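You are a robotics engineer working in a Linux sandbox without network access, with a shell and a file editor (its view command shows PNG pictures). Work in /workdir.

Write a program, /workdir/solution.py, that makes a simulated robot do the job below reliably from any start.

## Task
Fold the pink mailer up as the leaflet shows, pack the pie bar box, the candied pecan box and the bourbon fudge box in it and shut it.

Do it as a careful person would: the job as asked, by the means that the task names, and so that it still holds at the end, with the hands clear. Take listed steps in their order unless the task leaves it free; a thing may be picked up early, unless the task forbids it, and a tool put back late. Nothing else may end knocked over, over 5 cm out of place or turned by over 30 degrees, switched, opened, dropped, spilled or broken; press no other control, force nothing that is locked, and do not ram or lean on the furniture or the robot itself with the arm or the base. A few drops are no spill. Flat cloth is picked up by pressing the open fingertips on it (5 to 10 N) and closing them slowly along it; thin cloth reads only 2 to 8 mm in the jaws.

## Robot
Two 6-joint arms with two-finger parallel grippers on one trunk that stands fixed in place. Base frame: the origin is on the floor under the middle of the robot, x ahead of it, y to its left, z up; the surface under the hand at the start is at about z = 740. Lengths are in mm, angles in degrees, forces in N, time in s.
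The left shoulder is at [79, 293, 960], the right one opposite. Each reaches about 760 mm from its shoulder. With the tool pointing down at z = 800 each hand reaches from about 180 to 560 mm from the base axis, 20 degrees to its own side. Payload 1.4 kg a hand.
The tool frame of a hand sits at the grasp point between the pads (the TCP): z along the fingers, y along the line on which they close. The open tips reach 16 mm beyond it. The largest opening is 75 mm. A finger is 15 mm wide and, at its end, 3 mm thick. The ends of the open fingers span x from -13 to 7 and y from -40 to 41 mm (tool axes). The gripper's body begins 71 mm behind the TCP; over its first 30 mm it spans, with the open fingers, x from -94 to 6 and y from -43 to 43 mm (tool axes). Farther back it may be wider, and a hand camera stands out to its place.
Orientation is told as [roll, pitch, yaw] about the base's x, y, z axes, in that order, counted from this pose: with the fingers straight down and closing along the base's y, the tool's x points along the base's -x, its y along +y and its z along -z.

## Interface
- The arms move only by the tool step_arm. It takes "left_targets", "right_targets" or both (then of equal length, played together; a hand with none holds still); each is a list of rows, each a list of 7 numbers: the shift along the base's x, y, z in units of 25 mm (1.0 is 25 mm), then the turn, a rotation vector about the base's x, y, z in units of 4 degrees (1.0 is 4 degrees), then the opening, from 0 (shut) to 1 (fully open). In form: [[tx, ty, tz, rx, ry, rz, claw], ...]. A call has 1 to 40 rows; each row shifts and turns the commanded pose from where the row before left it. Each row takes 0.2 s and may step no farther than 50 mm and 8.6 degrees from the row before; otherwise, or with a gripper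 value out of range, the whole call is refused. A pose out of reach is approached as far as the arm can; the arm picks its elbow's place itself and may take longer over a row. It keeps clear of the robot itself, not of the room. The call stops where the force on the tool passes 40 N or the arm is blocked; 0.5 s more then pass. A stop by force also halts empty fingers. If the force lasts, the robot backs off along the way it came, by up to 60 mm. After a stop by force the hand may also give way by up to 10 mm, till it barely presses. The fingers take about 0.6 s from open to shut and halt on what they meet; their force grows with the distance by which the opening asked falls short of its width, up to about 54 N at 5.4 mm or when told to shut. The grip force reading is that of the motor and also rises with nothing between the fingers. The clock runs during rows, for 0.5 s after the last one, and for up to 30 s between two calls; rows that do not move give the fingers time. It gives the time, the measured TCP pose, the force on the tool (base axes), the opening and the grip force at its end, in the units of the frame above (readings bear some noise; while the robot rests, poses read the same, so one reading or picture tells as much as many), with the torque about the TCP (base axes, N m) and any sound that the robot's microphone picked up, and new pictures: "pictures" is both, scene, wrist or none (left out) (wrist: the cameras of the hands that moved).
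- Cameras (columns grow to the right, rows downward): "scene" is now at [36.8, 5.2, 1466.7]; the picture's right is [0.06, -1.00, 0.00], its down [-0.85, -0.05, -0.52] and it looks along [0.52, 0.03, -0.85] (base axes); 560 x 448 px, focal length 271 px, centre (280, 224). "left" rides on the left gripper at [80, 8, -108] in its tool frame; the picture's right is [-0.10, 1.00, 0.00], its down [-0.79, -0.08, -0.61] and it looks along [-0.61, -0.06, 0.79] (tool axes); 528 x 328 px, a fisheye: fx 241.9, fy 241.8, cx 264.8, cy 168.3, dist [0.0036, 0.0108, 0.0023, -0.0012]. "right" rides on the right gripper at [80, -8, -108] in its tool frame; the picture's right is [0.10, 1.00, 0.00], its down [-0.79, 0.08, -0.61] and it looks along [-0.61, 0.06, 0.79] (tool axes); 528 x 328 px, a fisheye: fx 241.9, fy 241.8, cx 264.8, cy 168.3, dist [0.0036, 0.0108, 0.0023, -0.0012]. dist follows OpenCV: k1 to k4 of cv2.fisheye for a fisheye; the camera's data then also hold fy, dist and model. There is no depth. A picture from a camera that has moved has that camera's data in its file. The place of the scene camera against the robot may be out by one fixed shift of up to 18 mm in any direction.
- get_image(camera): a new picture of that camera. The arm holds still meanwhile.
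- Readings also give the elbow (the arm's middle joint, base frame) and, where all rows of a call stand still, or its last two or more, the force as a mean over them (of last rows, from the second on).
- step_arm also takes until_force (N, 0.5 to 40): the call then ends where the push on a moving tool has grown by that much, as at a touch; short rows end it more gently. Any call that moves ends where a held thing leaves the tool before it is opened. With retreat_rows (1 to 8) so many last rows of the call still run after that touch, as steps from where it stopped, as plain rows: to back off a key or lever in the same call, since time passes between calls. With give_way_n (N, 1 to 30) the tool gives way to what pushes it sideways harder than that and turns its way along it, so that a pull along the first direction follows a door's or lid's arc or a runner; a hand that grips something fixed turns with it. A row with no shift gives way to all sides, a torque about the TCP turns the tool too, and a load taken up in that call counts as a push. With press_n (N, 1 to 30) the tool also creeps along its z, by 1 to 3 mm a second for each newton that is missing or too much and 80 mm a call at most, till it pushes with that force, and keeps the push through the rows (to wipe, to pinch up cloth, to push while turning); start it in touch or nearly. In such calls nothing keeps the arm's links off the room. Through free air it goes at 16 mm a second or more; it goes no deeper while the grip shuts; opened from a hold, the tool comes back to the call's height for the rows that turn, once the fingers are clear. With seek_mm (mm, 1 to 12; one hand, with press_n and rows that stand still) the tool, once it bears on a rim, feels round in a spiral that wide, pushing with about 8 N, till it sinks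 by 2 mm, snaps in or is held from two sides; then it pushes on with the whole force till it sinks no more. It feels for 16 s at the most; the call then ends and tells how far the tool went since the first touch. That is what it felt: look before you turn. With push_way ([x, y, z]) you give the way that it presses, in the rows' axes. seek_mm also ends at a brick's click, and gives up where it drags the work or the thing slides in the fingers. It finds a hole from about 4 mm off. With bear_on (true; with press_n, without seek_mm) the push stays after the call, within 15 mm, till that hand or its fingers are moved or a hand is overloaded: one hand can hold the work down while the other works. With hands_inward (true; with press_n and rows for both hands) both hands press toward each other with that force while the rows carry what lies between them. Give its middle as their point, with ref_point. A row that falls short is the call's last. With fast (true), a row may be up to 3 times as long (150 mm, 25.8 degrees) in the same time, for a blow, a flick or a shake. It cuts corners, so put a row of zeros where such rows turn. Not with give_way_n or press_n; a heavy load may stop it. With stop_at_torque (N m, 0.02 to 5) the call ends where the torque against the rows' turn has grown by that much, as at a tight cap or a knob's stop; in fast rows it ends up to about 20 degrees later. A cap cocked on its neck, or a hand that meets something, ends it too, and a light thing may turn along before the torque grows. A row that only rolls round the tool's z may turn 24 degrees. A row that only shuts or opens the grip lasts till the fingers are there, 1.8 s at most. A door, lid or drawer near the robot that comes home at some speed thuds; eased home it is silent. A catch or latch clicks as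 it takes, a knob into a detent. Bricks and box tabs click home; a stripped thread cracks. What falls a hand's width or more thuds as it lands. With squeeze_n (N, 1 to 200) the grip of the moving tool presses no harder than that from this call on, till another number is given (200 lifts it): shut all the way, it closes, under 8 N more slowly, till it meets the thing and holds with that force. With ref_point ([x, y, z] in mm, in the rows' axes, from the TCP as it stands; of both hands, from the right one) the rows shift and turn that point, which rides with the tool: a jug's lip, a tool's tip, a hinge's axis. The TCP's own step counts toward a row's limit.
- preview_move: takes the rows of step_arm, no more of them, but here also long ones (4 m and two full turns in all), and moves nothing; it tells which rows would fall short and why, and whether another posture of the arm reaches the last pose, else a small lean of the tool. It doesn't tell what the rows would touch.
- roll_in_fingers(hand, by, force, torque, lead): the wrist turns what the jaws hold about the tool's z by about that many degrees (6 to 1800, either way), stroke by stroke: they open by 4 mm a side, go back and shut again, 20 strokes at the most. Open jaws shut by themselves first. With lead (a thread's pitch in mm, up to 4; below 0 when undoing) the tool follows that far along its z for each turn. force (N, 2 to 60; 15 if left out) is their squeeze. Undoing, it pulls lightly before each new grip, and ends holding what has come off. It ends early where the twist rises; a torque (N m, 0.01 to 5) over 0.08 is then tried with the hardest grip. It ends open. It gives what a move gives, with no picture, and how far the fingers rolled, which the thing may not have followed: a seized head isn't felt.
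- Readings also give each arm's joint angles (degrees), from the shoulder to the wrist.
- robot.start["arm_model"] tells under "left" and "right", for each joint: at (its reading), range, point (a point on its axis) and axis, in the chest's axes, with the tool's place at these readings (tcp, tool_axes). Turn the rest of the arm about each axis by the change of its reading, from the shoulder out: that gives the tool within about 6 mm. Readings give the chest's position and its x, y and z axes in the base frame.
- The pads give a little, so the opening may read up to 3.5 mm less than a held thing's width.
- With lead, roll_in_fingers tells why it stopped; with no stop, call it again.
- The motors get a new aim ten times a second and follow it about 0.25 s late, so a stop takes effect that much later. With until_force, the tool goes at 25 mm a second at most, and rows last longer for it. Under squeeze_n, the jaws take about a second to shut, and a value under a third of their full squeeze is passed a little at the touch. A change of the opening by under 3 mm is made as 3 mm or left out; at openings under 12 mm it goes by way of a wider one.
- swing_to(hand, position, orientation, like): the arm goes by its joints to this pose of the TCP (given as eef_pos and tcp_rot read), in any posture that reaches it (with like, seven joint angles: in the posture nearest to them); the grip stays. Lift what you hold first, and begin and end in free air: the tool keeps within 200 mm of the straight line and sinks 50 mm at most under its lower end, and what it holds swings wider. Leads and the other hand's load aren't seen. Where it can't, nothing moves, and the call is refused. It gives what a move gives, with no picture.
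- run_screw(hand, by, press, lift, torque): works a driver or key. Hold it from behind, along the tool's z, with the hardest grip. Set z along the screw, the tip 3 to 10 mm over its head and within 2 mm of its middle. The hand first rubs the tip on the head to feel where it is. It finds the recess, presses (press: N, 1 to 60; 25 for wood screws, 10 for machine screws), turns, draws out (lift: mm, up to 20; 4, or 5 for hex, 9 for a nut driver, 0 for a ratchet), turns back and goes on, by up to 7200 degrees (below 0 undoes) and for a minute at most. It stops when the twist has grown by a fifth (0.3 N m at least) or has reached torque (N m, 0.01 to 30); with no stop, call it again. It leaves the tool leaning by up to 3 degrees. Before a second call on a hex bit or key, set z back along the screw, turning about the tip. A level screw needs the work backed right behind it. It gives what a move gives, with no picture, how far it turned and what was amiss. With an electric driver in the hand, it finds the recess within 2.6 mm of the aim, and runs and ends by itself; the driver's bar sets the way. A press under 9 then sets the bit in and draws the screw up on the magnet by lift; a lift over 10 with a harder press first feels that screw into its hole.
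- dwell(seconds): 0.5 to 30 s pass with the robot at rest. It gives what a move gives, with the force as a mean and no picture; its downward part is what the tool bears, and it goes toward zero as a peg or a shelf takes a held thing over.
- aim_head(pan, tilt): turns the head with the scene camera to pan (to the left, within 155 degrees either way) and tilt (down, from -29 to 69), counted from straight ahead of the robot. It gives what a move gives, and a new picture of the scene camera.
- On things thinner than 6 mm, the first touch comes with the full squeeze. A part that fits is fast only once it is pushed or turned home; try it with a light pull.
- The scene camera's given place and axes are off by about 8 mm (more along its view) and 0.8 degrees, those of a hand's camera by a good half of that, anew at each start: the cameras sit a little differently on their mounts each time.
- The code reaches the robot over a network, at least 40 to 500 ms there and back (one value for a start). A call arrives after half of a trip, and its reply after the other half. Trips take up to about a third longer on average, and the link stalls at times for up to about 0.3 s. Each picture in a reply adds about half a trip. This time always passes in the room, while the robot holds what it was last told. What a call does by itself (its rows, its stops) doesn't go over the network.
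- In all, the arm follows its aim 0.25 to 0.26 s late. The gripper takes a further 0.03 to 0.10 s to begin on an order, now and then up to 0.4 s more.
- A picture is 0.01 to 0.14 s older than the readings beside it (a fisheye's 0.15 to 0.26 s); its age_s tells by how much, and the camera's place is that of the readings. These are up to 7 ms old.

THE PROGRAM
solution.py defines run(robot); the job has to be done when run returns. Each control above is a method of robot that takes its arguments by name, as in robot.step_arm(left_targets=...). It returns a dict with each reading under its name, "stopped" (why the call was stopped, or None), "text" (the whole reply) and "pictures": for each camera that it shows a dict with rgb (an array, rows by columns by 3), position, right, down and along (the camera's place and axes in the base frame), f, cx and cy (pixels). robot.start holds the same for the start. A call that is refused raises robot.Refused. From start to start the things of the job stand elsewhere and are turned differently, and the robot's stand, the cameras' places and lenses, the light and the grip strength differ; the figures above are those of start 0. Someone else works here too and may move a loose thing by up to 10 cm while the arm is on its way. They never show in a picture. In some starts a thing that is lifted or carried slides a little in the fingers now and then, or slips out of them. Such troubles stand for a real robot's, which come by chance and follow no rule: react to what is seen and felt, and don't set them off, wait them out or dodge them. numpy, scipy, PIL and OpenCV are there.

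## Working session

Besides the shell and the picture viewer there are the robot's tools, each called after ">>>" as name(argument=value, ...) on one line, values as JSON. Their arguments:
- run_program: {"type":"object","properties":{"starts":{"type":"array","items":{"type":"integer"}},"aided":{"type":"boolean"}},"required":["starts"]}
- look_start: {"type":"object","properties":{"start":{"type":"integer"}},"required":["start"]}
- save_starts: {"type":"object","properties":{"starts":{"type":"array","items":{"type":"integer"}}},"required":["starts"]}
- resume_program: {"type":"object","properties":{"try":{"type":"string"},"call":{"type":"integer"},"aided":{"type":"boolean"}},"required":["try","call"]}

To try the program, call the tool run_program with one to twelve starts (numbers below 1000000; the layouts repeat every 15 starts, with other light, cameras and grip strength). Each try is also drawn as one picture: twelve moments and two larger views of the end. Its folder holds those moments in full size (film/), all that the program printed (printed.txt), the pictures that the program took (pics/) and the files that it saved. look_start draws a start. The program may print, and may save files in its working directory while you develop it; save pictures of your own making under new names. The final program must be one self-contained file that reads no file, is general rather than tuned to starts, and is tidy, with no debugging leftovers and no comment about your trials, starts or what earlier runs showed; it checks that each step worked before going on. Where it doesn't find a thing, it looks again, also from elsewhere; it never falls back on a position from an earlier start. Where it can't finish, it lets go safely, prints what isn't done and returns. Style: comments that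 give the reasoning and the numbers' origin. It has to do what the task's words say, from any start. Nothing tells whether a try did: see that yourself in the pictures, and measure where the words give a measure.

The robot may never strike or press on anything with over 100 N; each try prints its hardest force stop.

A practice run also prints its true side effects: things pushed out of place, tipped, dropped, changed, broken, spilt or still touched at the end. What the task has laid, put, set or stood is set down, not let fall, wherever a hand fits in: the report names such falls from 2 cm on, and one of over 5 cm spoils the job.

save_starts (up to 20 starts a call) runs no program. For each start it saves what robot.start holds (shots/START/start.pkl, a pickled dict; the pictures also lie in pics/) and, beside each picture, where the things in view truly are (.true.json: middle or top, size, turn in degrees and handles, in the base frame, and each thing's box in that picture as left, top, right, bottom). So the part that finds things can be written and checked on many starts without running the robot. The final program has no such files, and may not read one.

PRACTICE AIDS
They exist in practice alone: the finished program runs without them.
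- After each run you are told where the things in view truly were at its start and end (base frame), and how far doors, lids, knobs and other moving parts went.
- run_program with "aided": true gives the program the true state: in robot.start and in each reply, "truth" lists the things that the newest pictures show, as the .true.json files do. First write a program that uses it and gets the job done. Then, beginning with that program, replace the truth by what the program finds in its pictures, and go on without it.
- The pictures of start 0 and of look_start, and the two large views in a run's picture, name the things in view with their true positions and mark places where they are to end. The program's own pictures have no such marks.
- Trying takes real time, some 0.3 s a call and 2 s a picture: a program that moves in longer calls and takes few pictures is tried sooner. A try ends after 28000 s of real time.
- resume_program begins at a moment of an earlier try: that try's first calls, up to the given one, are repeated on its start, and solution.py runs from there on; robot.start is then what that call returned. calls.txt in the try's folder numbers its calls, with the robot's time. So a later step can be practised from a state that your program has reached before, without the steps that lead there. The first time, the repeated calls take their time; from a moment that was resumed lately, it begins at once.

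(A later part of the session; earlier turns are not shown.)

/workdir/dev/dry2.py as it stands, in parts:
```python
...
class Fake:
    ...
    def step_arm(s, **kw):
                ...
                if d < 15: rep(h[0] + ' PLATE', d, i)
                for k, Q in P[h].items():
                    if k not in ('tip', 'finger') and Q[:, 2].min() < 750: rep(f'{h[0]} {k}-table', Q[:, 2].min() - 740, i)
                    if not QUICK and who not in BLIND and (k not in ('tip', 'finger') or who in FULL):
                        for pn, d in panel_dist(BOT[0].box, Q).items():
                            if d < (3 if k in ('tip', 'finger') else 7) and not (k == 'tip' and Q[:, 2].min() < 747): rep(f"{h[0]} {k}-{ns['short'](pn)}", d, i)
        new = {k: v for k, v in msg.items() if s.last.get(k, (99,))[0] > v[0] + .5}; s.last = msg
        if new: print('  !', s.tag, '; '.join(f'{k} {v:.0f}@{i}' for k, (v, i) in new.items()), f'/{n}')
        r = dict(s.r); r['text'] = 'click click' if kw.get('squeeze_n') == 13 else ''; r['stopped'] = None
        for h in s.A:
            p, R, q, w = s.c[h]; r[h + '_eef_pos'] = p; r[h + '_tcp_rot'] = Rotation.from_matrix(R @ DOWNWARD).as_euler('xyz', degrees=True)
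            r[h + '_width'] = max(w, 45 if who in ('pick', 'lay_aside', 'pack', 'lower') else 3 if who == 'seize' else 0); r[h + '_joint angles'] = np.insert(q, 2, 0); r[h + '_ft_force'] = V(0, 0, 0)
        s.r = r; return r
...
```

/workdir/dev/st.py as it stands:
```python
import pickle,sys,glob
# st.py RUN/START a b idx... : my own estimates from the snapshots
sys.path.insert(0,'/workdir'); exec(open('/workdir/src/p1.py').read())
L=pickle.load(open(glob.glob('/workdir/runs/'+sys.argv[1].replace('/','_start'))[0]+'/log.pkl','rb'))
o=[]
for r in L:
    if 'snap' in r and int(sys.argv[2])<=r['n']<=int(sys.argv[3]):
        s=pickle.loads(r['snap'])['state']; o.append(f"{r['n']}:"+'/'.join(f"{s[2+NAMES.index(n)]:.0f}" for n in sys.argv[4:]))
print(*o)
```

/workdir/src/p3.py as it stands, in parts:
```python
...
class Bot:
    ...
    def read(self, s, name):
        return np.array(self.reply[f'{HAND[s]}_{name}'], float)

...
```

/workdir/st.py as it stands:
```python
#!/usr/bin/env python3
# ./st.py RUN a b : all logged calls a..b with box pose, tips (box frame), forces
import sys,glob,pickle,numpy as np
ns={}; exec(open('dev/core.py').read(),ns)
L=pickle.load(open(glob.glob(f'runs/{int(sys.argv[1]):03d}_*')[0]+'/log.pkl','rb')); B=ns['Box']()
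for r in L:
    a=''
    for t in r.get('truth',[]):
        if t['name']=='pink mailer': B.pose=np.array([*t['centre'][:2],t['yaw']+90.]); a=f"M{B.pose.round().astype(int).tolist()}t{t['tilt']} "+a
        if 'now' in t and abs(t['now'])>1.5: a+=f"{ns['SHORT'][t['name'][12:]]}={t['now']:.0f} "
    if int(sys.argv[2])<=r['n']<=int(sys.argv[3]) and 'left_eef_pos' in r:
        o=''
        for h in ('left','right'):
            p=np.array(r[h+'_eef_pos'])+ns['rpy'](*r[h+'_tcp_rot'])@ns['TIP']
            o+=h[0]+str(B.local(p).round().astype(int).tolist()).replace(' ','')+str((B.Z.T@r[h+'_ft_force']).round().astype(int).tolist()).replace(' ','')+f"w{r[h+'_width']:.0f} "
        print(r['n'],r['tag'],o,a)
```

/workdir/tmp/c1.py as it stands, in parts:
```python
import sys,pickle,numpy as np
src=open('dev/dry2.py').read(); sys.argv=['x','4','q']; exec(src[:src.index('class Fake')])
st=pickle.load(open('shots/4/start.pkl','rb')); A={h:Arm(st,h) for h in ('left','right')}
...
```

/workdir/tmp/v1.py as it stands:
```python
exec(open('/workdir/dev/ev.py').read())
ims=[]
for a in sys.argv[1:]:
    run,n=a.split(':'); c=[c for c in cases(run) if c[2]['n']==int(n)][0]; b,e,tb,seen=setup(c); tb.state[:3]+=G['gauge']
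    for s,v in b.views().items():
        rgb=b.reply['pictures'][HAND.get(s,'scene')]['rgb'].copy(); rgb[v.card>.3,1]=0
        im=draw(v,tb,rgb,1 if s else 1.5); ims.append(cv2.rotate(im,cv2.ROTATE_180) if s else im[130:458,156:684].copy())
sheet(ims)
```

>>> run_program(starts=[10,13,2,7,5,14], aided=true)

```text
start 10: the program ran to its end; ended at 996 s after 332 calls; force stops 0; side effects: none; picture: runs/082_start10/film.png
truly, at the start (base frame, mm): pink mailer middle [403.0, 2.0, 741.0], turned -95.0 degrees; pie bar box middle [452.0, 451.0, 750.0], turned -39.0 degrees; pink mailer inside top [407.0, 2.0, 743.0], turned -95.0 degrees; candied pecan box middle [526.0, 282.0, 750.0], turned -170.0 degrees; bourbon fudge box middle [488.0, -385.0, 750.0], turned -78.0 degrees; pink mailer left front ear middle [320.0, 139.0, 741.0], turned to -0.0 degrees (shut 90.0, open 0.0); pink mailer left inner wall middle [421.0, 206.0, 741.0], turned to 0.0 degrees (shut 90.0, open 0.0); pink mailer left wall top middle [418.0, 171.0, 741.0], turned to 0.0 degrees (shut 90.0, open 0.0); pink mailer left outer wall middle [415.0, 137.0, 741.0], turned to 0.0 degrees (shut 90.0, open 0.0); pink mailer right front ear middle [297.0, -117.0, 741.0], turned to -0.0 degrees (shut 90.0, open 0.0); pink mailer front wall middle [308.0, 11.0, 741.0], turned to 0.0 degrees (shut 90.0, open 0.0); pink mailer left back ear middle [508.0, 122.0, 741.0], turned to 0.0 degrees (shut 90.0, open 0.0); pink mailer right outer wall middle [390.0, -132.0, 741.0], turned to 0.0 degrees (shut 90.0, open 0.0); pink mailer right wall top middle [387.0, -167.0, 741.0], turned to 0.0 degrees (shut 90.0, open 0.0); pink mailer right inner wall middle [384.0, -201.0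, 741.0], turned to 0.0 degrees (shut 90.0, open 0.0); pink mailer back wall middle [498.0, -7.0, 741.0], turned to -0.0 degrees (shut 90.0, open 0.0)
truly, at the end (base frame, mm): pink mailer front wall middle [396.0, 104.0, 773.0], turned to 89.2 degrees (shut 90.0, open 0.0); pink mailer lid middle [402.0, 40.0, 802.0], turned to 91.0 degrees (shut 90.0, open 0.0); pink mailer left wall top middle [501.0, 49.0, 805.0], turned to 83.4 degrees (shut 90.0, open 0.0); pink mailer right wall top middle [302.0, 31.0, 805.0], turned to 77.5 degrees (shut 90.0, open 0.0); pink mailer back wall middle [407.0, -23.0, 773.0], turned to 91.2 degrees (shut 90.0, open 0.0); pink mailer left inner wall middle [498.0, 49.0, 774.0], turned to 95.9 degrees (shut 90.0, open 0.0); pink mailer left outer wall middle [505.0, 49.0, 773.0], turned to 89.6 degrees (shut 90.0, open 0.0); pink mailer right inner wall middle [306.0, 31.0, 775.0], turned to 101.6 degrees (shut 90.0, open 0.0); pink mailer right outer wall middle [298.0, 31.0, 773.0], turned to 89.7 degrees (shut 90.0, open 0.0)
truly, parts that move: pink mailer left front ear turns from 90 (shut) to 0 (open) degrees: -0 at the start, -66.9 to 159 on the way, 89.6 at the end; pink mailer left inner wall turns from 90 (shut) to 0 (open) degrees: 0 at the start, -0.1 to 105.9 on the way, 95.9 at the end; pink mailer left wall top turns from 90 (shut) to 0 (open) degrees: 0 at the start, 0 to 99.1 on the way, 83.4 at the end; pink mailer left outer wall turns from 90 (shut) to 0 (open) degrees: 0 at the start, -0.1 to 90.4 on the way, 89.6 at the end; pink mailer right front ear turns from 90 (shut) to 0 (open) degrees: -0 at the start, -66.9 to 168.2 on the way, 89.6 at the end; pink mailer front wall turns from 90 (shut) to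 0 (open) degrees: 0 at the start, 0 to 158.7 on the way, 89.2 at the end; pink mailer left back ear turns from 90 (shut) to 0 (open) degrees: 0 at the start, -55.5 to 155.7 on the way, 89.6 at the end; pink mailer right outer wall turns from 90 (shut) to 0 (open) degrees: 0 at the start, -0.1 to 91 on the way, 89.7 at the end
  ! 23 lower:965 stopped in row 5 (right hand): the force on the tool changed by as much as was asked; the commanded 
  ! 32 lower:965 stopped in row 5 (left hand): the force on the tool changed by as much as was asked; the commanded p
  FAILED 109 carry[] FAILED the front wall is not between the jaws
  ! 278 lower:965 stopped in row 8 (left hand): the force on the tool changed by as much as was asked; the commanded p
  ! 288 lower:965 stopped in row 8 (left hand): the force on the tool changed by as much as was asked; the commanded p
  ! 307 lower:965 stopped in row 8 (right hand): the force on the tool changed by as much as was asked; the commanded

start 13: the program ran to its end; ended at 976 s after 328 calls; force stops 0; side effects: none; picture: runs/082_start13/film.png
truly, at the start (base frame, mm): pink mailer middle [452.0, 54.0, 741.0], turned -124.0 degrees; pie bar box middle [409.0, 417.0, 750.0], turned 73.0 degrees; pink mailer inside top [456.0, 51.0, 743.0], turned -124.0 degrees; candied pecan box middle [692.0, 342.0, 750.0], turned 9.0 degrees; bourbon fudge box middle [503.0, -201.0, 750.0], turned 48.0 degrees; pink mailer right front ear middle [302.0, 0.0, 741.0], turned to -0.0 degrees (shut 90.0, open 0.0); pink mailer right inner wall middle [338.0, -115.0, 741.0], turned to 0.0 degrees (shut 90.0, open 0.0); pink mailer right wall top middle [357.0, -87.0, 741.0], turned to 0.0 degrees (shut 90.0, open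 0.0); pink mailer right outer wall middle [377.0, -58.0, 741.0], turned to 0.0 degrees (shut 90.0, open 0.0); pink mailer front wall middle [373.0, 107.0, 741.0], turned to 0.0 degrees (shut 90.0, open 0.0); pink mailer right back ear middle [458.0, -106.0, 741.0], turned to 0.0 degrees (shut 90.0, open 0.0); pink mailer left front ear middle [446.0, 213.0, 741.0], turned to -0.0 degrees (shut 90.0, open 0.0); pink mailer back wall middle [531.0, 0.0, 741.0], turned to -0.0 degrees (shut 90.0, open 0.0); pink mailer right lid wing middle [545.0, -149.0, 741.0], turned to 0.0 degrees (shut 90.0, open 0.0); pink mailer left outer wall middle [528.0, 165.0, 741.0], turned to 0.0 degrees (shut 90.0, open 0.0); pink mailer left wall top middle [548.0, 194.0, 741.0], turned to 0.0 degrees (shut 90.0, open 0.0)
truly, at the end (base frame, mm): pink mailer front wall middle [396.0, 107.0, 773.0], turned to 89.2 degrees (shut 90.0, open 0.0); pink mailer lid middle [403.0, 43.0, 802.0], turned to 90.9 degrees (shut 90.0, open 0.0); pink mailer left wall top middle [502.0, 54.0, 805.0], turned to 82.8 degrees (shut 90.0, open 0.0); pink mailer right wall top middle [303.0, 32.0, 805.0], turned to 81.9 degrees (shut 90.0, open 0.0); pink mailer back wall middle [410.0, -20.0, 773.0], turned to 91.2 degrees (shut 90.0, open 0.0); pink mailer left inner wall middle [499.0, 54.0, 774.0], turned to 96.5 degrees (shut 90.0, open 0.0); pink mailer left outer wall middle [506.0, 55.0, 773.0], turned to 89.6 degrees (shut 90.0, open 0.0); pink mailer right inner wall middle [307.0, 33.0, 774.0], turned to 97.4 degrees (shut 90.0, open 0.0); pink mailer right outer wall middle [300.0, 32.0, 773.0], turned to 89.6 degrees (shut 90.0, open 0.0)
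truly, parts that move: pink mailer right front ear turns from 90 (shut) to 0 (open) degrees: -0 at the start, -70.4 to 168.8 on the way, 89.6 at the end; pink mailer right inner wall turns from 90 (shut) to 0 (open) degrees: 0 at the start, 0 to 109.8 on the way, 97.4 at the end; pink mailer right wall top turns from 90 (shut) to 0 (open) degrees: 0 at the start, -0.1 to 97.8 on the way, 81.9 at the end; pink mailer right outer wall turns from 90 (shut) to 0 (open) degrees: 0 at the start, -0.1 to 90.6 on the way, 89.6 at the end; pink mailer front wall turns from 90 (shut) to 0 (open) degrees: 0 at the start, 0 to 159.2 on the way, 89.2 at the end; pink mailer right back ear turns from 90 (shut) to 0 (open) degrees: 0 at the start, -33.3 to 157.7 on the way, 89.6 at the end; pink mailer left front ear turns from 90 (shut) to 0 (open) degrees: -0 at the start, -70.4 to 159.1 on the way, 89.6 at the end; pink mailer back wall turns from 90 (shut) to 0 (open) degrees: -0 at the start, -0.7 to 149.8 on the way, 91.2 at the end
  ! 36 lower:965 stopped in row 5 (right hand): the force on the tool changed by as much as was asked; the commanded 
  ! 277 lower:965 stopped in row 8 (left hand): the force on the tool changed by as much as was asked; the commanded p
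  ! 287 lower:965 stopped in row 8 (left hand): the force on the tool changed by as much as was asked; the commanded p
  ! 302 lower:965 stopped in row 8 (right hand): the force on the tool changed by as much as was asked; the commanded

start 2: the program ran to its end; ended at 466 s after 125 calls; force stops 0; side effects: none; picture: runs/082_start2/film.png
truly, at the start (base frame, mm): pink mailer middle [334.0, -128.0, 741.0], turned -79.0 degrees; pie bar box middle [298.0, 241.0, 750.0], turned -110.0 degrees; pink mailer inside top [338.0, -127.0, 743.0], turned -79.0 degrees; candied pecan box middle [446.0, 277.0, 750.0], turned 151.0 degrees; bourbon fudge box middle [596.0, -369.0, 750.0], turned 130.0 degrees; pink mailer right outer wall middle [359.0, -260.0, 741.0], turned to 0.0 degrees (shut 90.0, open 0.0); pink mailer right front ear middle [265.0, -271.0, 741.0], turned to -0.0 degrees (shut 90.0, open 0.0); pink mailer right wall top middle [365.0, -295.0, 741.0], turned to 0.0 degrees (shut 90.0, open 0.0); pink mailer front wall middle [241.0, -145.0, 741.0], turned to 0.0 degrees (shut 90.0, open 0.0); pink mailer right inner wall middle [372.0, -328.0, 741.0], turned to 0.0 degrees (shut 90.0, open 0.0); pink mailer right back ear middle [450.0, -237.0, 741.0], turned to 0.0 degrees (shut 90.0, open 0.0); pink mailer left inner wall middle [297.0, 73.0, 741.0], turned to 0.0 degrees (shut 90.0, open 0.0); pink mailer back wall middle [428.0, -110.0, 741.0], turned to -0.0 degrees (shut 90.0, open 0.0); pink mailer left wall top middle [303.0, 39.0, 741.0], turned to 0.0 degrees (shut 90.0, open 0.0); pink mailer left outer wall middle [310.0, 5.0, 741.0], turned to 0.0 degrees (shut 90.0, open 0.0); pink mailer left back ear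 middle [403.0, 16.0, 741.0], turned to 0.0 degrees (shut 90.0, open 0.0)
truly, at the end (base frame, mm): pink mailer middle [380.0, 27.0, 741.0], turned -179.0 degrees; pie bar box middle [416.0, 499.0, 750.0], turned -90.0 degrees; pink mailer inside top [380.0, 23.0, 743.0], turned -179.0 degrees; candied pecan box middle [412.0, 421.0, 750.0], turned 90.0 degrees; bourbon fudge box middle [414.0, -437.0, 750.0], turned 91.0 degrees; pink mailer tuck flap middle [385.0, -217.0, 836.0], turned to 55.6 degrees (shut 90.0, open 0.0); pink mailer lid middle [384.0, -155.0, 783.0], turned to 8.2 degrees (shut 90.0, open 0.0); pink mailer right lid wing middle [268.0, -159.0, 784.0], turned to 0.1 degrees (shut 90.0, open 0.0); pink mailer left lid wing middle [499.0, -154.0, 784.0], turned to 0.3 degrees (shut 90.0, open 0.0); pink mailer front wall middle [378.0, 122.0, 747.0], turned to 9.3 degrees (shut 90.0, open 0.0); pink mailer left front ear middle [507.0, 123.0, 746.0], turned to 0.0 degrees (shut 90.0, open 0.0); pink mailer back wall middle [382.0, -68.0, 750.0], turned to 15.4 degrees (shut 90.0, open 0.0); pink mailer right front ear middle [249.0, 118.0, 746.0], turned to 0.1 degrees (shut 90.0, open 0.0); pink mailer right back ear middle [253.0, -69.0, 750.0], turned to 0.1 degrees (shut 90.0, open 0.0); pink mailer left back ear middle [510.0, -64.0, 750.0], turned to 0.1 degrees (shut 90.0, open 0.0); pink mailer left outer wall middle [515.0, 29.0, 742.0], turned to 0.5 degrees (shut 90.0, open 0.0)
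truly, parts that move: pink mailer right outer wall turns from 90 (shut) to 0 (open) degrees: 0 at the start, -0.2 to 0.7 on the way, 0.4 at the end; pink mailer right front ear turns from 90 (shut) to 0 (open) degrees: -0 at the start, -0 to 0.1 on the way, 0.1 at the end; pink mailer right wall top turns from 90 (shut) to 0 (open) degrees: 0 at the start, -1.6 to 0 on the way, -1.6 at the end; pink mailer front wall turns from 90 (shut) to 0 (open) degrees: 0 at the start, 0 to 31.4 on the way, 9.3 at the end; pink mailer right inner wall turns from 90 (shut) to 0 (open) degrees: 0 at the start, -1.6 to 0 on the way, -1.6 at the end; pink mailer right back ear turns from 90 (shut) to 0 (open) degrees: 0 at the start, 0 to 0.1 on the way, 0.1 at the end; pink mailer left inner wall turns from 90 (shut) to 0 (open) degrees: 0 at the start, -0.6 to 0 on the way, -0.1 at the end; pink mailer back wall turns from 90 (shut) to 0 (open) degrees: -0 at the start, -0.7 to 46.3 on the way, 15.4 at the end
  ! 28 lower:965 stopped in row 5 (right hand): the force on the tool changed by as much as was asked; the commanded 
  ! 37 lower:965 stopped in row 5 (left hand): the force on the tool changed by as much as was asked; the commanded p
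Not finished: ('crease_front',) did not work

start 7: the program ran to its end; ended at 1120 s after 331 calls; force stops 0; side effects: none; picture: runs/082_start7/film.png
truly, at the start (base frame, mm): pink mailer middle [439.0, 204.0, 741.0], turned -107.0 degrees; pie bar box middle [289.0, 406.0, 750.0], turned -24.0 degrees; pink mailer inside top [442.0, 203.0, 743.0], turned -107.0 degrees; candied pecan box middle [604.0, 510.0, 750.0], turned -102.0 degrees; bourbon fudge box middle [612.0, -178.0, 750.0], turned 111.0 degrees; pink mailer right inner wall middle [377.0, 9.0, 741.0], turned to 0.0 degrees (shut 90.0, open 0.0); pink mailer right wall top middle [388.0, 42.0, 741.0], turned to 0.0 degrees (shut 90.0, open 0.0); pink mailer right front ear middle [310.0, 110.0, 741.0], turned to -0.0 degrees (shut 90.0, open 0.0); pink mailer right outer wall middle [398.0, 75.0, 741.0], turned to 0.0 degrees (shut 90.0, open 0.0); pink mailer front wall middle [348.0, 233.0, 741.0], turned to 0.0 degrees (shut 90.0, open 0.0); pink mailer left front ear middle [387.0, 355.0, 741.0], turned to -0.0 degrees (shut 90.0, open 0.0); pink mailer right back ear middle [490.0, 53.0, 741.0], turned to 0.0 degrees (shut 90.0, open 0.0); pink mailer left outer wall middle [479.0, 333.0, 741.0], turned to 0.0 degrees (shut 90.0, open 0.0); pink mailer left wall top middle [490.0, 366.0, 741.0], turned to 0.0 degrees (shut 90.0, open 0.0); pink mailer left inner wall middle [500.0, 399.0, 741.0], turned to 0.0 degrees (shut 90.0, open 0.0); pink mailer back wall middle [530.0, 176.0, 741.0], turned to -0.0 degrees (shut 90.0, open 0.0)
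truly, at the end (base frame, mm): pink mailer tuck flap middle [395.0, 102.0, 777.0], turned to 90.7 degrees (shut 90.0, open 0.0); pink mailer front wall middle [395.0, 105.0, 773.0], turned to 89.4 degrees (shut 90.0, open 0.0); pink mailer lid middle [400.0, 41.0, 805.0], turned to 88.9 degrees (shut 90.0, open 0.0); pink mailer left wall top middle [500.0, 49.0, 805.0], turned to 82.5 degrees (shut 90.0, open 0.0); pink mailer right wall top middle [300.0, 33.0, 805.0], turned to 78.3 degrees (shut 90.0, open 0.0); pink mailer right lid wing middle [311.0, 35.0, 781.0], turned to 98.1 degrees (shut 90.0, open 0.0); pink mailer back wall middle [405.0, -22.0, 773.0], turned to 91.0 degrees (shut 90.0, open 0.0); pink mailer left inner wall middle [496.0, 49.0, 774.0], turned to 96.8 degrees (shut 90.0, open 0.0); pink mailer right inner wall middle [304.0, 33.0, 775.0], turned to 100.9 degrees (shut 90.0, open 0.0); pink mailer left outer wall middle [503.0, 50.0, 773.0], turned to 89.6 degrees (shut 90.0, open 0.0); pink mailer right outer wall middle [297.0, 33.0, 773.0], turned to 89.7 degrees (shut 90.0, open 0.0)
truly, parts that move: pink mailer right inner wall turns from 90 (shut) to 0 (open) degrees: 0 at the start, 0 to 110.9 on the way, 100.9 at the end; pink mailer right wall top turns from 90 (shut) to 0 (open) degrees: 0 at the start, 0 to 85.1 on the way, 78.3 at the end; pink mailer right front ear turns from 90 (shut) to 0 (open) degrees: -0 at the start, -67.9 to 169.8 on the way, 89.6 at the end; pink mailer right outer wall turns from 90 (shut) to 0 (open) degrees: 0 at the start, -0.1 to 91 on the way, 89.7 at the end; pink mailer front wall turns from 90 (shut) to 0 (open) degrees: 0 at the start, 0 to 159 on the way, 89.4 at the end; pink mailer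 left front ear turns from 90 (shut) to 0 (open) degrees: -0 at the start, -67.9 to 164.5 on the way, 89.6 at the end; pink mailer right back ear turns from 90 (shut) to 0 (open) degrees: 0 at the start, -34.7 to 151.4 on the way, 89.6 at the end; pink mailer left outer wall turns from 90 (shut) to 0 (open) degrees: 0 at the start, -0.1 to 90.4 on the way, 89.6 at the end
  FAILED 103 carry[] FAILED the front wall is not between the jaws
  ! 263 lower:965 stopped in row 8 (left hand): the force on the tool changed by as much as was asked; the commanded p
  FAILED 271 pack['candied pecan'] FAILED the good is not in the hand, or it met something
  ! 283 lower:965 stopped in row 8 (left hand): the force on the tool changed by as much as was asked; the commanded p
  ! 306 lower:965 stopped in row 8 (right hand): the force on the tool changed by as much as was asked; the commanded

start 5: the program ran to its end; ended at 423 s after 117 calls; force stops 0; side effects: none; picture: runs/082_start5/film.png
truly, at the start (base frame, mm): pink mailer middle [470.0, 65.0, 741.0], turned -56.0 degrees; pie bar box middle [444.0, 399.0, 750.0], turned -75.0 degrees; pink mailer inside top [474.0, 67.0, 743.0], turned -56.0 degrees; candied pecan box middle [618.0, 373.0, 750.0], turned 65.0 degrees; bourbon fudge box middle [423.0, -327.0, 750.0], turned -136.0 degrees; pink mailer left inner wall middle [356.0, 234.0, 741.0], turned to 0.0 degrees (shut 90.0, open 0.0); pink mailer left wall top middle [375.0, 205.0, 741.0], turned to 0.0 degrees (shut 90.0, open 0.0); pink mailer left outer wall middle [395.0, 176.0, 741.0], turned to 0.0 degrees (shut 90.0, open 0.0); pink mailer left front ear middle [320.0, 118.0, 741.0], turned to -0.0 degrees (shut 90.0, open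 0.0); pink mailer left back ear middle [476.0, 224.0, 741.0], turned to 0.0 degrees (shut 90.0, open 0.0); pink mailer front wall middle [391.0, 11.0, 741.0], turned to 0.0 degrees (shut 90.0, open 0.0); pink mailer back wall middle [550.0, 118.0, 741.0], turned to -0.0 degrees (shut 90.0, open 0.0); pink mailer left lid wing middle [564.0, 267.0, 741.0], turned to 0.0 degrees (shut 90.0, open 0.0); pink mailer right front ear middle [464.0, -95.0, 741.0], turned to -0.0 degrees (shut 90.0, open 0.0); pink mailer lid middle [627.0, 171.0, 741.0], turned to 0.0 degrees (shut 90.0, open 0.0); pink mailer right outer wall middle [546.0, -47.0, 741.0], turned to 0.0 degrees (shut 90.0, open 0.0)
truly, at the end (base frame, mm): pink mailer middle [539.0, 48.0, 741.0], turned -112.0 degrees; pie bar box middle [444.0, 399.0, 750.0], turned -75.0 degrees; pink mailer inside top [542.0, 46.0, 743.0], turned -112.0 degrees; candied pecan box middle [618.0, 373.0, 750.0], turned 65.0 degrees; bourbon fudge box middle [416.0, -440.0, 750.0], turned -92.0 degrees; pink mailer left front ear middle [512.0, 192.0, 773.0], turned to -36.8 degrees (shut 90.0, open 0.0); pink mailer right lid wing middle [547.0, -81.0, 868.0], turned to 0.1 degrees (shut 90.0, open 0.0); pink mailer right inner wall middle [461.0, -141.0, 742.0], turned to -0.0 degrees (shut 90.0, open 0.0); pink mailer tuck flap middle [564.0, 37.0, 942.0], turned to 56.8 degrees (shut 90.0, open 0.0); pink mailer front wall middle [481.0, 72.0, 773.0], turned to 93.4 degrees (shut 90.0, open 0.0); pink mailer left lid wing middle [635.0, 133.0, 868.0], turned to 0.2 degrees (shut 90.0, open 0.0); pink mailer right wall top middle [474.0, -109.0, 742.0], turned to 0.1 degrees (shut 90.0, open 0.0); pink mailer right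 front ear middle [418.0, -35.0, 773.0], turned to -37.0 degrees (shut 90.0, open 0.0); pink mailer right back ear middle [559.0, -97.0, 772.0], turned to -23.9 degrees (shut 90.0, open 0.0); pink mailer right outer wall middle [487.0, -77.0, 742.0], turned to 0.0 degrees (shut 90.0, open 0.0); pink mailer left outer wall middle [590.0, 173.0, 742.0], turned to 0.0 degrees (shut 90.0, open 0.0)
truly, parts that move: pink mailer left inner wall turns from 90 (shut) to 0 (open) degrees: 0 at the start, 0 to 0.2 on the way, 0.1 at the end; pink mailer left wall top turns from 90 (shut) to 0 (open) degrees: 0 at the start, -0.2 to 0 on the way, -0.1 at the end; pink mailer left outer wall turns from 90 (shut) to 0 (open) degrees: 0 at the start, -0.1 to 0.9 on the way, 0 at the end; pink mailer left front ear turns from 90 (shut) to 0 (open) degrees: -0 at the start, -67.4 to 0.1 on the way, -36.8 at the end; pink mailer left back ear turns from 90 (shut) to 0 (open) degrees: 0 at the start, -52.6 to 0.3 on the way, -23.8 at the end; pink mailer front wall turns from 90 (shut) to 0 (open) degrees: 0 at the start, 0 to 158.8 on the way, 93.4 at the end; pink mailer back wall turns from 90 (shut) to 0 (open) degrees: -0 at the start, -0.7 to 154.7 on the way, 92.1 at the end; pink mailer left lid wing turns from 90 (shut) to 0 (open) degrees: 0 at the start, 0 to 0.2 on the way, 0.2 at the end
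  ! 25 lower:965 stopped in row 5 (right hand): the force on the tool changed by as much as was asked; the commanded 
  FAILED 106 carry[] FAILED the front wall is not between the jaws
  FAILED 111 carry[] FAILED the front wall is out of reach
  FAILED 112 carry[] FAILED the front wall is out of reach
  FAILED 113 carry[] FAILED the front wall is out of reach
  FAILED 114 carry[] FAILED the front wall is out of reach
  FAILED 115 carry[] FAILED the front wall is out of reach
  FAILED 116 carry[] FAILED the front wall is out of reach
Not finished: ('move for', 'fold_ear', 1, -1) did not work

start 14: the program ran to its end; ended at 974 s after 314 calls; force stops 0; side effects: none; picture: runs/082_start14/film.png
truly, at the start (base frame, mm): pink mailer middle [513.0, -51.0, 741.0], turned 9.0 degrees; pie bar box middle [312.0, 320.0, 750.0], turned 22.0 degrees; pink mailer inside top [513.0, -47.0, 743.0], turned 9.0 degrees; candied pecan box middle [496.0, 393.0, 750.0], turned -5.0 degrees; bourbon fudge box middle [378.0, -222.0, 750.0], turned 52.0 degrees; pink mailer left inner wall middle [312.0, -83.0, 741.0], turned to 0.0 degrees (shut 90.0, open 0.0); pink mailer left wall top middle [346.0, -77.0, 741.0], turned to 0.0 degrees (shut 90.0, open 0.0); pink mailer left outer wall middle [380.0, -72.0, 741.0], turned to 0.0 degrees (shut 90.0, open 0.0); pink mailer left back ear middle [372.0, 22.0, 741.0], turned to 0.0 degrees (shut 90.0, open 0.0); pink mailer left front ear middle [401.0, -164.0, 741.0], turned to -0.0 degrees (shut 90.0, open 0.0); pink mailer left lid wing middle [370.0, 119.0, 741.0], turned to 0.0 degrees (shut 90.0, open 0.0); pink mailer tuck flap middle [471.0, 225.0, 741.0], turned to -0.0 degrees (shut 90.0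, open 0.0); pink mailer back wall middle [499.0, 43.0, 741.0], turned to -0.0 degrees (shut 90.0, open 0.0); pink mailer lid middle [485.0, 136.0, 741.0], turned to 0.0 degrees (shut 90.0, open 0.0); pink mailer front wall middle [528.0, -146.0, 741.0], turned to 0.0 degrees (shut 90.0, open 0.0); pink mailer right lid wing middle [598.0, 155.0, 741.0], turned to 0.0 degrees (shut 90.0, open 0.0)
truly, at the end (base frame, mm): pink mailer middle [397.0, -10.0, 741.0], turned -96.0 degrees; pie bar box middle [404.0, 41.0, 753.0], turned 81.0 degrees; pink mailer inside top [401.0, -10.0, 743.0], turned -96.0 degrees; candied pecan box middle [396.0, -62.0, 753.0], turned -92.0 degrees; bourbon fudge box middle [421.0, -451.0, 750.0], turned 88.0 degrees; pink mailer right lid wing middle [459.0, -106.0, 872.0], turned to 98.1 degrees (shut 90.0, open 0.0); pink mailer left lid wing middle [478.0, 71.0, 872.0], turned to 98.0 degrees (shut 90.0, open 0.0); pink mailer left wall top middle [408.0, 90.0, 805.0], turned to 82.7 degrees (shut 90.0, open 0.0); pink mailer right wall top middle [386.0, -109.0, 805.0], turned to 82.0 degrees (shut 90.0, open 0.0); pink mailer left outer wall middle [408.0, 93.0, 773.0], turned to 89.6 degrees (shut 90.0, open 0.0); pink mailer right outer wall middle [386.0, -113.0, 773.0], turned to 89.6 degrees (shut 90.0, open 0.0); pink mailer left inner wall middle [407.0, 86.0, 774.0], turned to 96.5 degrees (shut 90.0, open 0.0); pink mailer right inner wall middle [387.0, -106.0, 774.0], turned to 97.3 degrees (shut 90.0, open 0.0); pink mailer tuck flap middle [508.0, -22.0, 944.0], turned to 41.8 degrees (shut 90.0, open 0.0); pink mailer lid middle [489.0, -20.0, 861.0], turned to -25.2 degrees (shut 90.0, open 0.0); pink mailer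 front wall middle [334.0, -3.0, 773.0], turned to 90.3 degrees (shut 90.0, open 0.0)
truly, parts that move: pink mailer left inner wall turns from 90 (shut) to 0 (open) degrees: 0 at the start, 0 to 111.7 on the way, 96.5 at the end; pink mailer left wall top turns from 90 (shut) to 0 (open) degrees: 0 at the start, -0.2 to 99 on the way, 82.7 at the end; pink mailer left outer wall turns from 90 (shut) to 0 (open) degrees: 0 at the start, -0.1 to 90.4 on the way, 89.6 at the end; pink mailer left back ear turns from 90 (shut) to 0 (open) degrees: 0 at the start, -58.8 to 163.2 on the way, 89.6 at the end; pink mailer left front ear turns from 90 (shut) to 0 (open) degrees: -0 at the start, -65 to 164.6 on the way, 89.6 at the end; pink mailer left lid wing turns from 90 (shut) to 0 (open) degrees: 0 at the start, 0 to 172 on the way, 98 at the end; pink mailer tuck flap turns from 90 (shut) to 0 (open) degrees: -0 at the start, -0 to 106.5 on the way, 41.8 at the end; pink mailer back wall turns from 90 (shut) to 0 (open) degrees: -0 at the start, -0.8 to 156.4 on the way, 89.2 at the end
  ! 23 lower:965 stopped in row 5 (left hand): the force on the tool changed by as much as was asked; the commanded p
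  ! 32 lower:965 stopped in row 5 (right hand): the force on the tool changed by as much as was asked; the commanded 
  ! 286 lower:965 stopped in row 8 (left hand): the force on the tool changed by as much as was asked; the commanded p
Not finished: ('spread',) did not work
```

View /workdir/runs/082_start10/film.png

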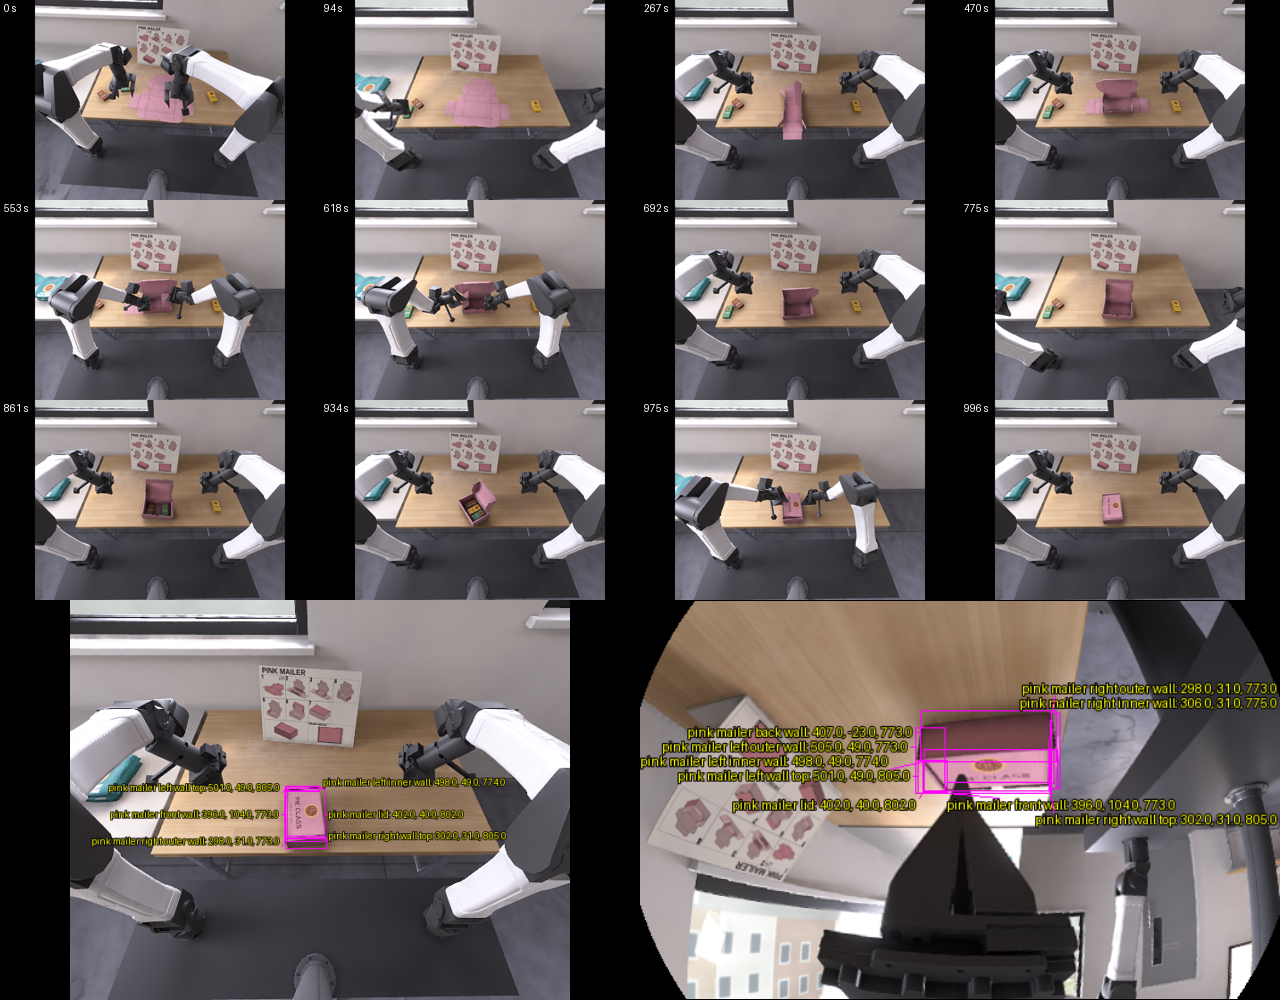

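```bash
cd /workdir; cp -r src src_082; ./eq 082/2 80; python3 dev/st.py 082/2 80 130 front back; ./trs 082/2 84 92 crease_front . 150; ./eq 082/5 95 112; ./trs 082/5 100 110 . 'Lfe|Rfe|Lbe|Rbe' 150 | grep -v survey; grep packed runs/082_start14/trace.txt | cut -c1-150
```

```text
88 crease_tuck [380,25,-89] tu56 | .75 
97 crease_front [380,26,-89] fr9 ba10 | .69 
107 crease_front [380,27,-89]  | .64 
116 crease_front [380,26,-89] ba14 | .61 
125 crease_front [380,27,-89]  | .64 
88:-1/-0 97:9/9 107:9/12 116:9/15 125:8/16
89 crease_front:1225 l[-85,-10,42]F[-0,0,1]w0 r[322,-14,61]F[-0,1,2]w0
97 raise_walls [408,29,-94] li0 tu44 fr94 ba92 Lfe-37 Lbe-24 Rfe-37 Rbe-24 | .95 
103 carry [400,-16,-34] tu55 | .90 e[2,3,1]
111 carryFAILED [539,48,-22]  | .95 e[-0,4,-0]
112 carryFAILED [539,48,-22]  | .95 e[-0,3,-0]
100 seize:1075 l[-62,44,40]F[-0,-1,0]w3
101 carry:1102 l[-26,-40,48]F[3,1,4]w5
102 let_go:1082 l[-65,42,127]F[-1,-0,-2]w40
103 scan M[397,-11,-33] 
103 scan M[397,-11,-33] 
== 103 carry[] M[400,-16,-34] fr94 ba92 tu55 | m0.90 e[2,3,1]
104 seize:1073 r[-50,-47,121]F[-2,-6,-0]w40
105 seize:1074 r[-59,-44,41]F[-1,-1,2]w40
106 seize:1075 r[-59,-44,39]F[-1,-4,-0]w0
107 withdraw:853 r[-58,-44,40]F[-1,-3,0]w8
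108 withdraw:854 r[-45,-43,147]F[0,-1,-2]w8
109 withdraw:857 r[-44,-45,249]F[1,2,1]w0
110 withdraw:858 r[123,-214,220]F[3,1,1]w0
288   packed pie T[0,34,13,-1]t0[3,32,0] can T[56,411,10,-89]t0 bou T[70,-436,10,4]t0
298   packed pie T[0,34,13,-1]t0[3,32,0] can T[2,-32,13,0]t0[3,-32,0] bou T[70,-436,10,4]t0
302   packed pie T[2,50,13,-2]t0[3,32,0] can T[4,-52,13,4]t0[3,-32,0] bou T[70,-436,10,4]t0
306   packed pie T[2,51,13,-3]t0[3,32,0] can T[4,-52,13,4]t0[3,-32,0] bou T[70,-436,10,4]t0
310   packed pie T[2,51,13,-3]t0[3,32,0] can T[4,-52,13,4]t0[3,-32,0] bou T[70,-436,10,4]t0
314   packed pie T[2,51,13,-3]t0[3,32,0] can T[4,-52,13,4]t0[3,-32,0] bou T[70,-436,10,4]t0
```

```bash
cd /workdir; for s in 10 7 13 14; do ./eq 082/$s 85 125 | grep -A3 raise | cut -c1-70; done; cat > tmp/c3.py <<'P'
import sys,pickle,numpy as np
src=open('dev/dry2.py').read(); print(src[src.index("r = dict(s.r); r['text']"):][:1900])
P
python3 tmp/c3.py; cat dev/ing.py; python3 tmp/v1.py 082/14:302 082/2:97 2>&1 | tail -1
```

```text
99 raise_walls [407,35,-90] li0 tu45 fr95 ba92 Lfe-37 Lbe-25 Rfe-37 Rb
106 carry [394,-14,-30] tu57 | .93 
114 carryFAILED [525,53,-20]  | .94 
120 carry [443,2,1]  | .93 
94 raise_walls [400,50,-89] li0 tu46 fr95 ba88 Lfe-37 Lbe-14 Rfe-37 Rb
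100 carry [399,-4,-32] tu54 | .91 e[1,3,-0] tu-10
108 carryFAILED [538,61,-15] tu59 | .90 
115 carry [442,-2,0]  | .91 
103 raise_walls [410,58,-88] li0 tu44 fr95 ba87 Lfe-38 Lbe-14 Rfe-38 R
109 carry [430,18,-14]  | .95 
116 carry [438,6,1]  | .90 
125 fold_ear[1,-1] [451,-1,-6] Lfe86 | .95 
119 raise_walls [398,29,-93] li0 tu42 fr94 ba93 Lfe-34 Lbe-27 Rfe-34 R
r = dict(s.r); r['text'] = 'click click' if kw.get('squeeze_n') == 13 else ''; r['stopped'] = None
        for h in s.A:
            p, R, q, w = s.c[h]; r[h + '_eef_pos'] = p; r[h + '_tcp_rot'] = Rotation.from_matrix(R @ DOWNWARD).as_euler('xyz', degrees=True)
            r[h + '_width'] = max(w, 45 if who in ('pick', 'lay_aside', 'pack', 'lower') else 3 if who == 'seize' else 0); r[h + '_joint angles'] = np.insert(q, 2, 0); r[h + '_ft_force'] = V(0, 0, 0)
        s.r = r; return r
    def aim_head(s, **k): return s.r
    def dwell(s, **k): return s.r
BLIND = ('carry', 'crease_side', 'crease_front', 'raise_walls', 'drag', 'shut'); FULL = ('survey', 'hold_floor', 'leave_floor', 'hold', 'pack', 'spread', 'locate_goods', 'push_upright')
QUICK = 'q' in sys.argv; BOT = []; STATES = []
def dry(start):
    st = pickle.load(open(f'shots/{start}/start.pkl', 'rb')); T = {t['name']: t for t in json.load(open(f'shots/{start}/pics/000_scene.true.json'))['things']}
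    goods = {n: V(*T[n + ' box']['centre'][:2], T[n + ' box']['yaw'] + 90) for n in ns['GOODS']}
    def calibrate(bot):
        BOT[:] = [bot]; bot.box = ns['true_box'](T); bot.go({s: ns['aside'](s) for s in HAND})
        mid = np.clip(bot.box.to_base((50, 0, 0))[1], -60, 60)
        for k, (x, y, z, *a) in enumerate(ns['CALIBRATION_POSES']): bot.go({s: ns['Way']((x, mid + (0, 50, -50)[k % 3] + s * y, 740 + z), ns['lean'](s, *a), 30) for s in HAND})
    def survey(bot, *c):
        bot.go({s: ns['post'](s) for s in HAND}, step=40, turn=8); STATES.append(bot.box.but())
        st = ns['G'].get('step', '')
        if st.startswith('pack') and PK: bot.packed[st[6:-2]] = V(3, PK.pop(), 0); goods.pop(st[6:-2])
        if st == 'spread': bot.packed = {k: V(3, 54 * np.sign(p[1]), 0) for k, p in bot.packed.items()}
        if 'v' in sys.argv: print(ns['G'].get('step'), ns['fmt'](bot.box.pose))
        if 'g' in sys.argv and l
# in-box goods detection on all surveys of runs given
exec(open('/workdir/dev/off.py').read())
import inspect
for run in sys.argv[1:]:
    L,st=load(run)
    for r in L:
        if not r['tag'].startswith('survey') or len(r['pictures'])!=3: continue
        nxt=[x['n'] for x in L if x['n']>=r['n'] and x.get('snap')]
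        if not nxt: continue
        b,_=bot_at(L,st,nxt[0]); b.reply=full(r); tb=true_box(r['T'])
        if tb['left outer']<80 or abs(b.box.pose[2])>30 or not b.brought: continue
        views=list(b.views().values()); o=f"{run} {r['n']}"
        for n in GOODS:
            t=r['T'][n+' box']; c=tb.from_base(V(*t['centre'])); ins=abs(c[0])<70 and abs(c[1])<100
            p=find_good(views,n,b.box,inside=True); o+=f" | {n[:3]} "+(f"T[{fmt([*c[:2],wrap(2*(t['yaw']+90-tb.pose[2]))/2])}]" if ins else 'out')
            o+=' None' if p is None else f" [{fmt([*b.box.from_base(V(*p[:2],TABLE))[:2],wrap(2*(p[2]-b.box.pose[2]))/2])}]"
            o+=' %.2f %.2f'%G.get('q',(0,0))
        print(o)
```

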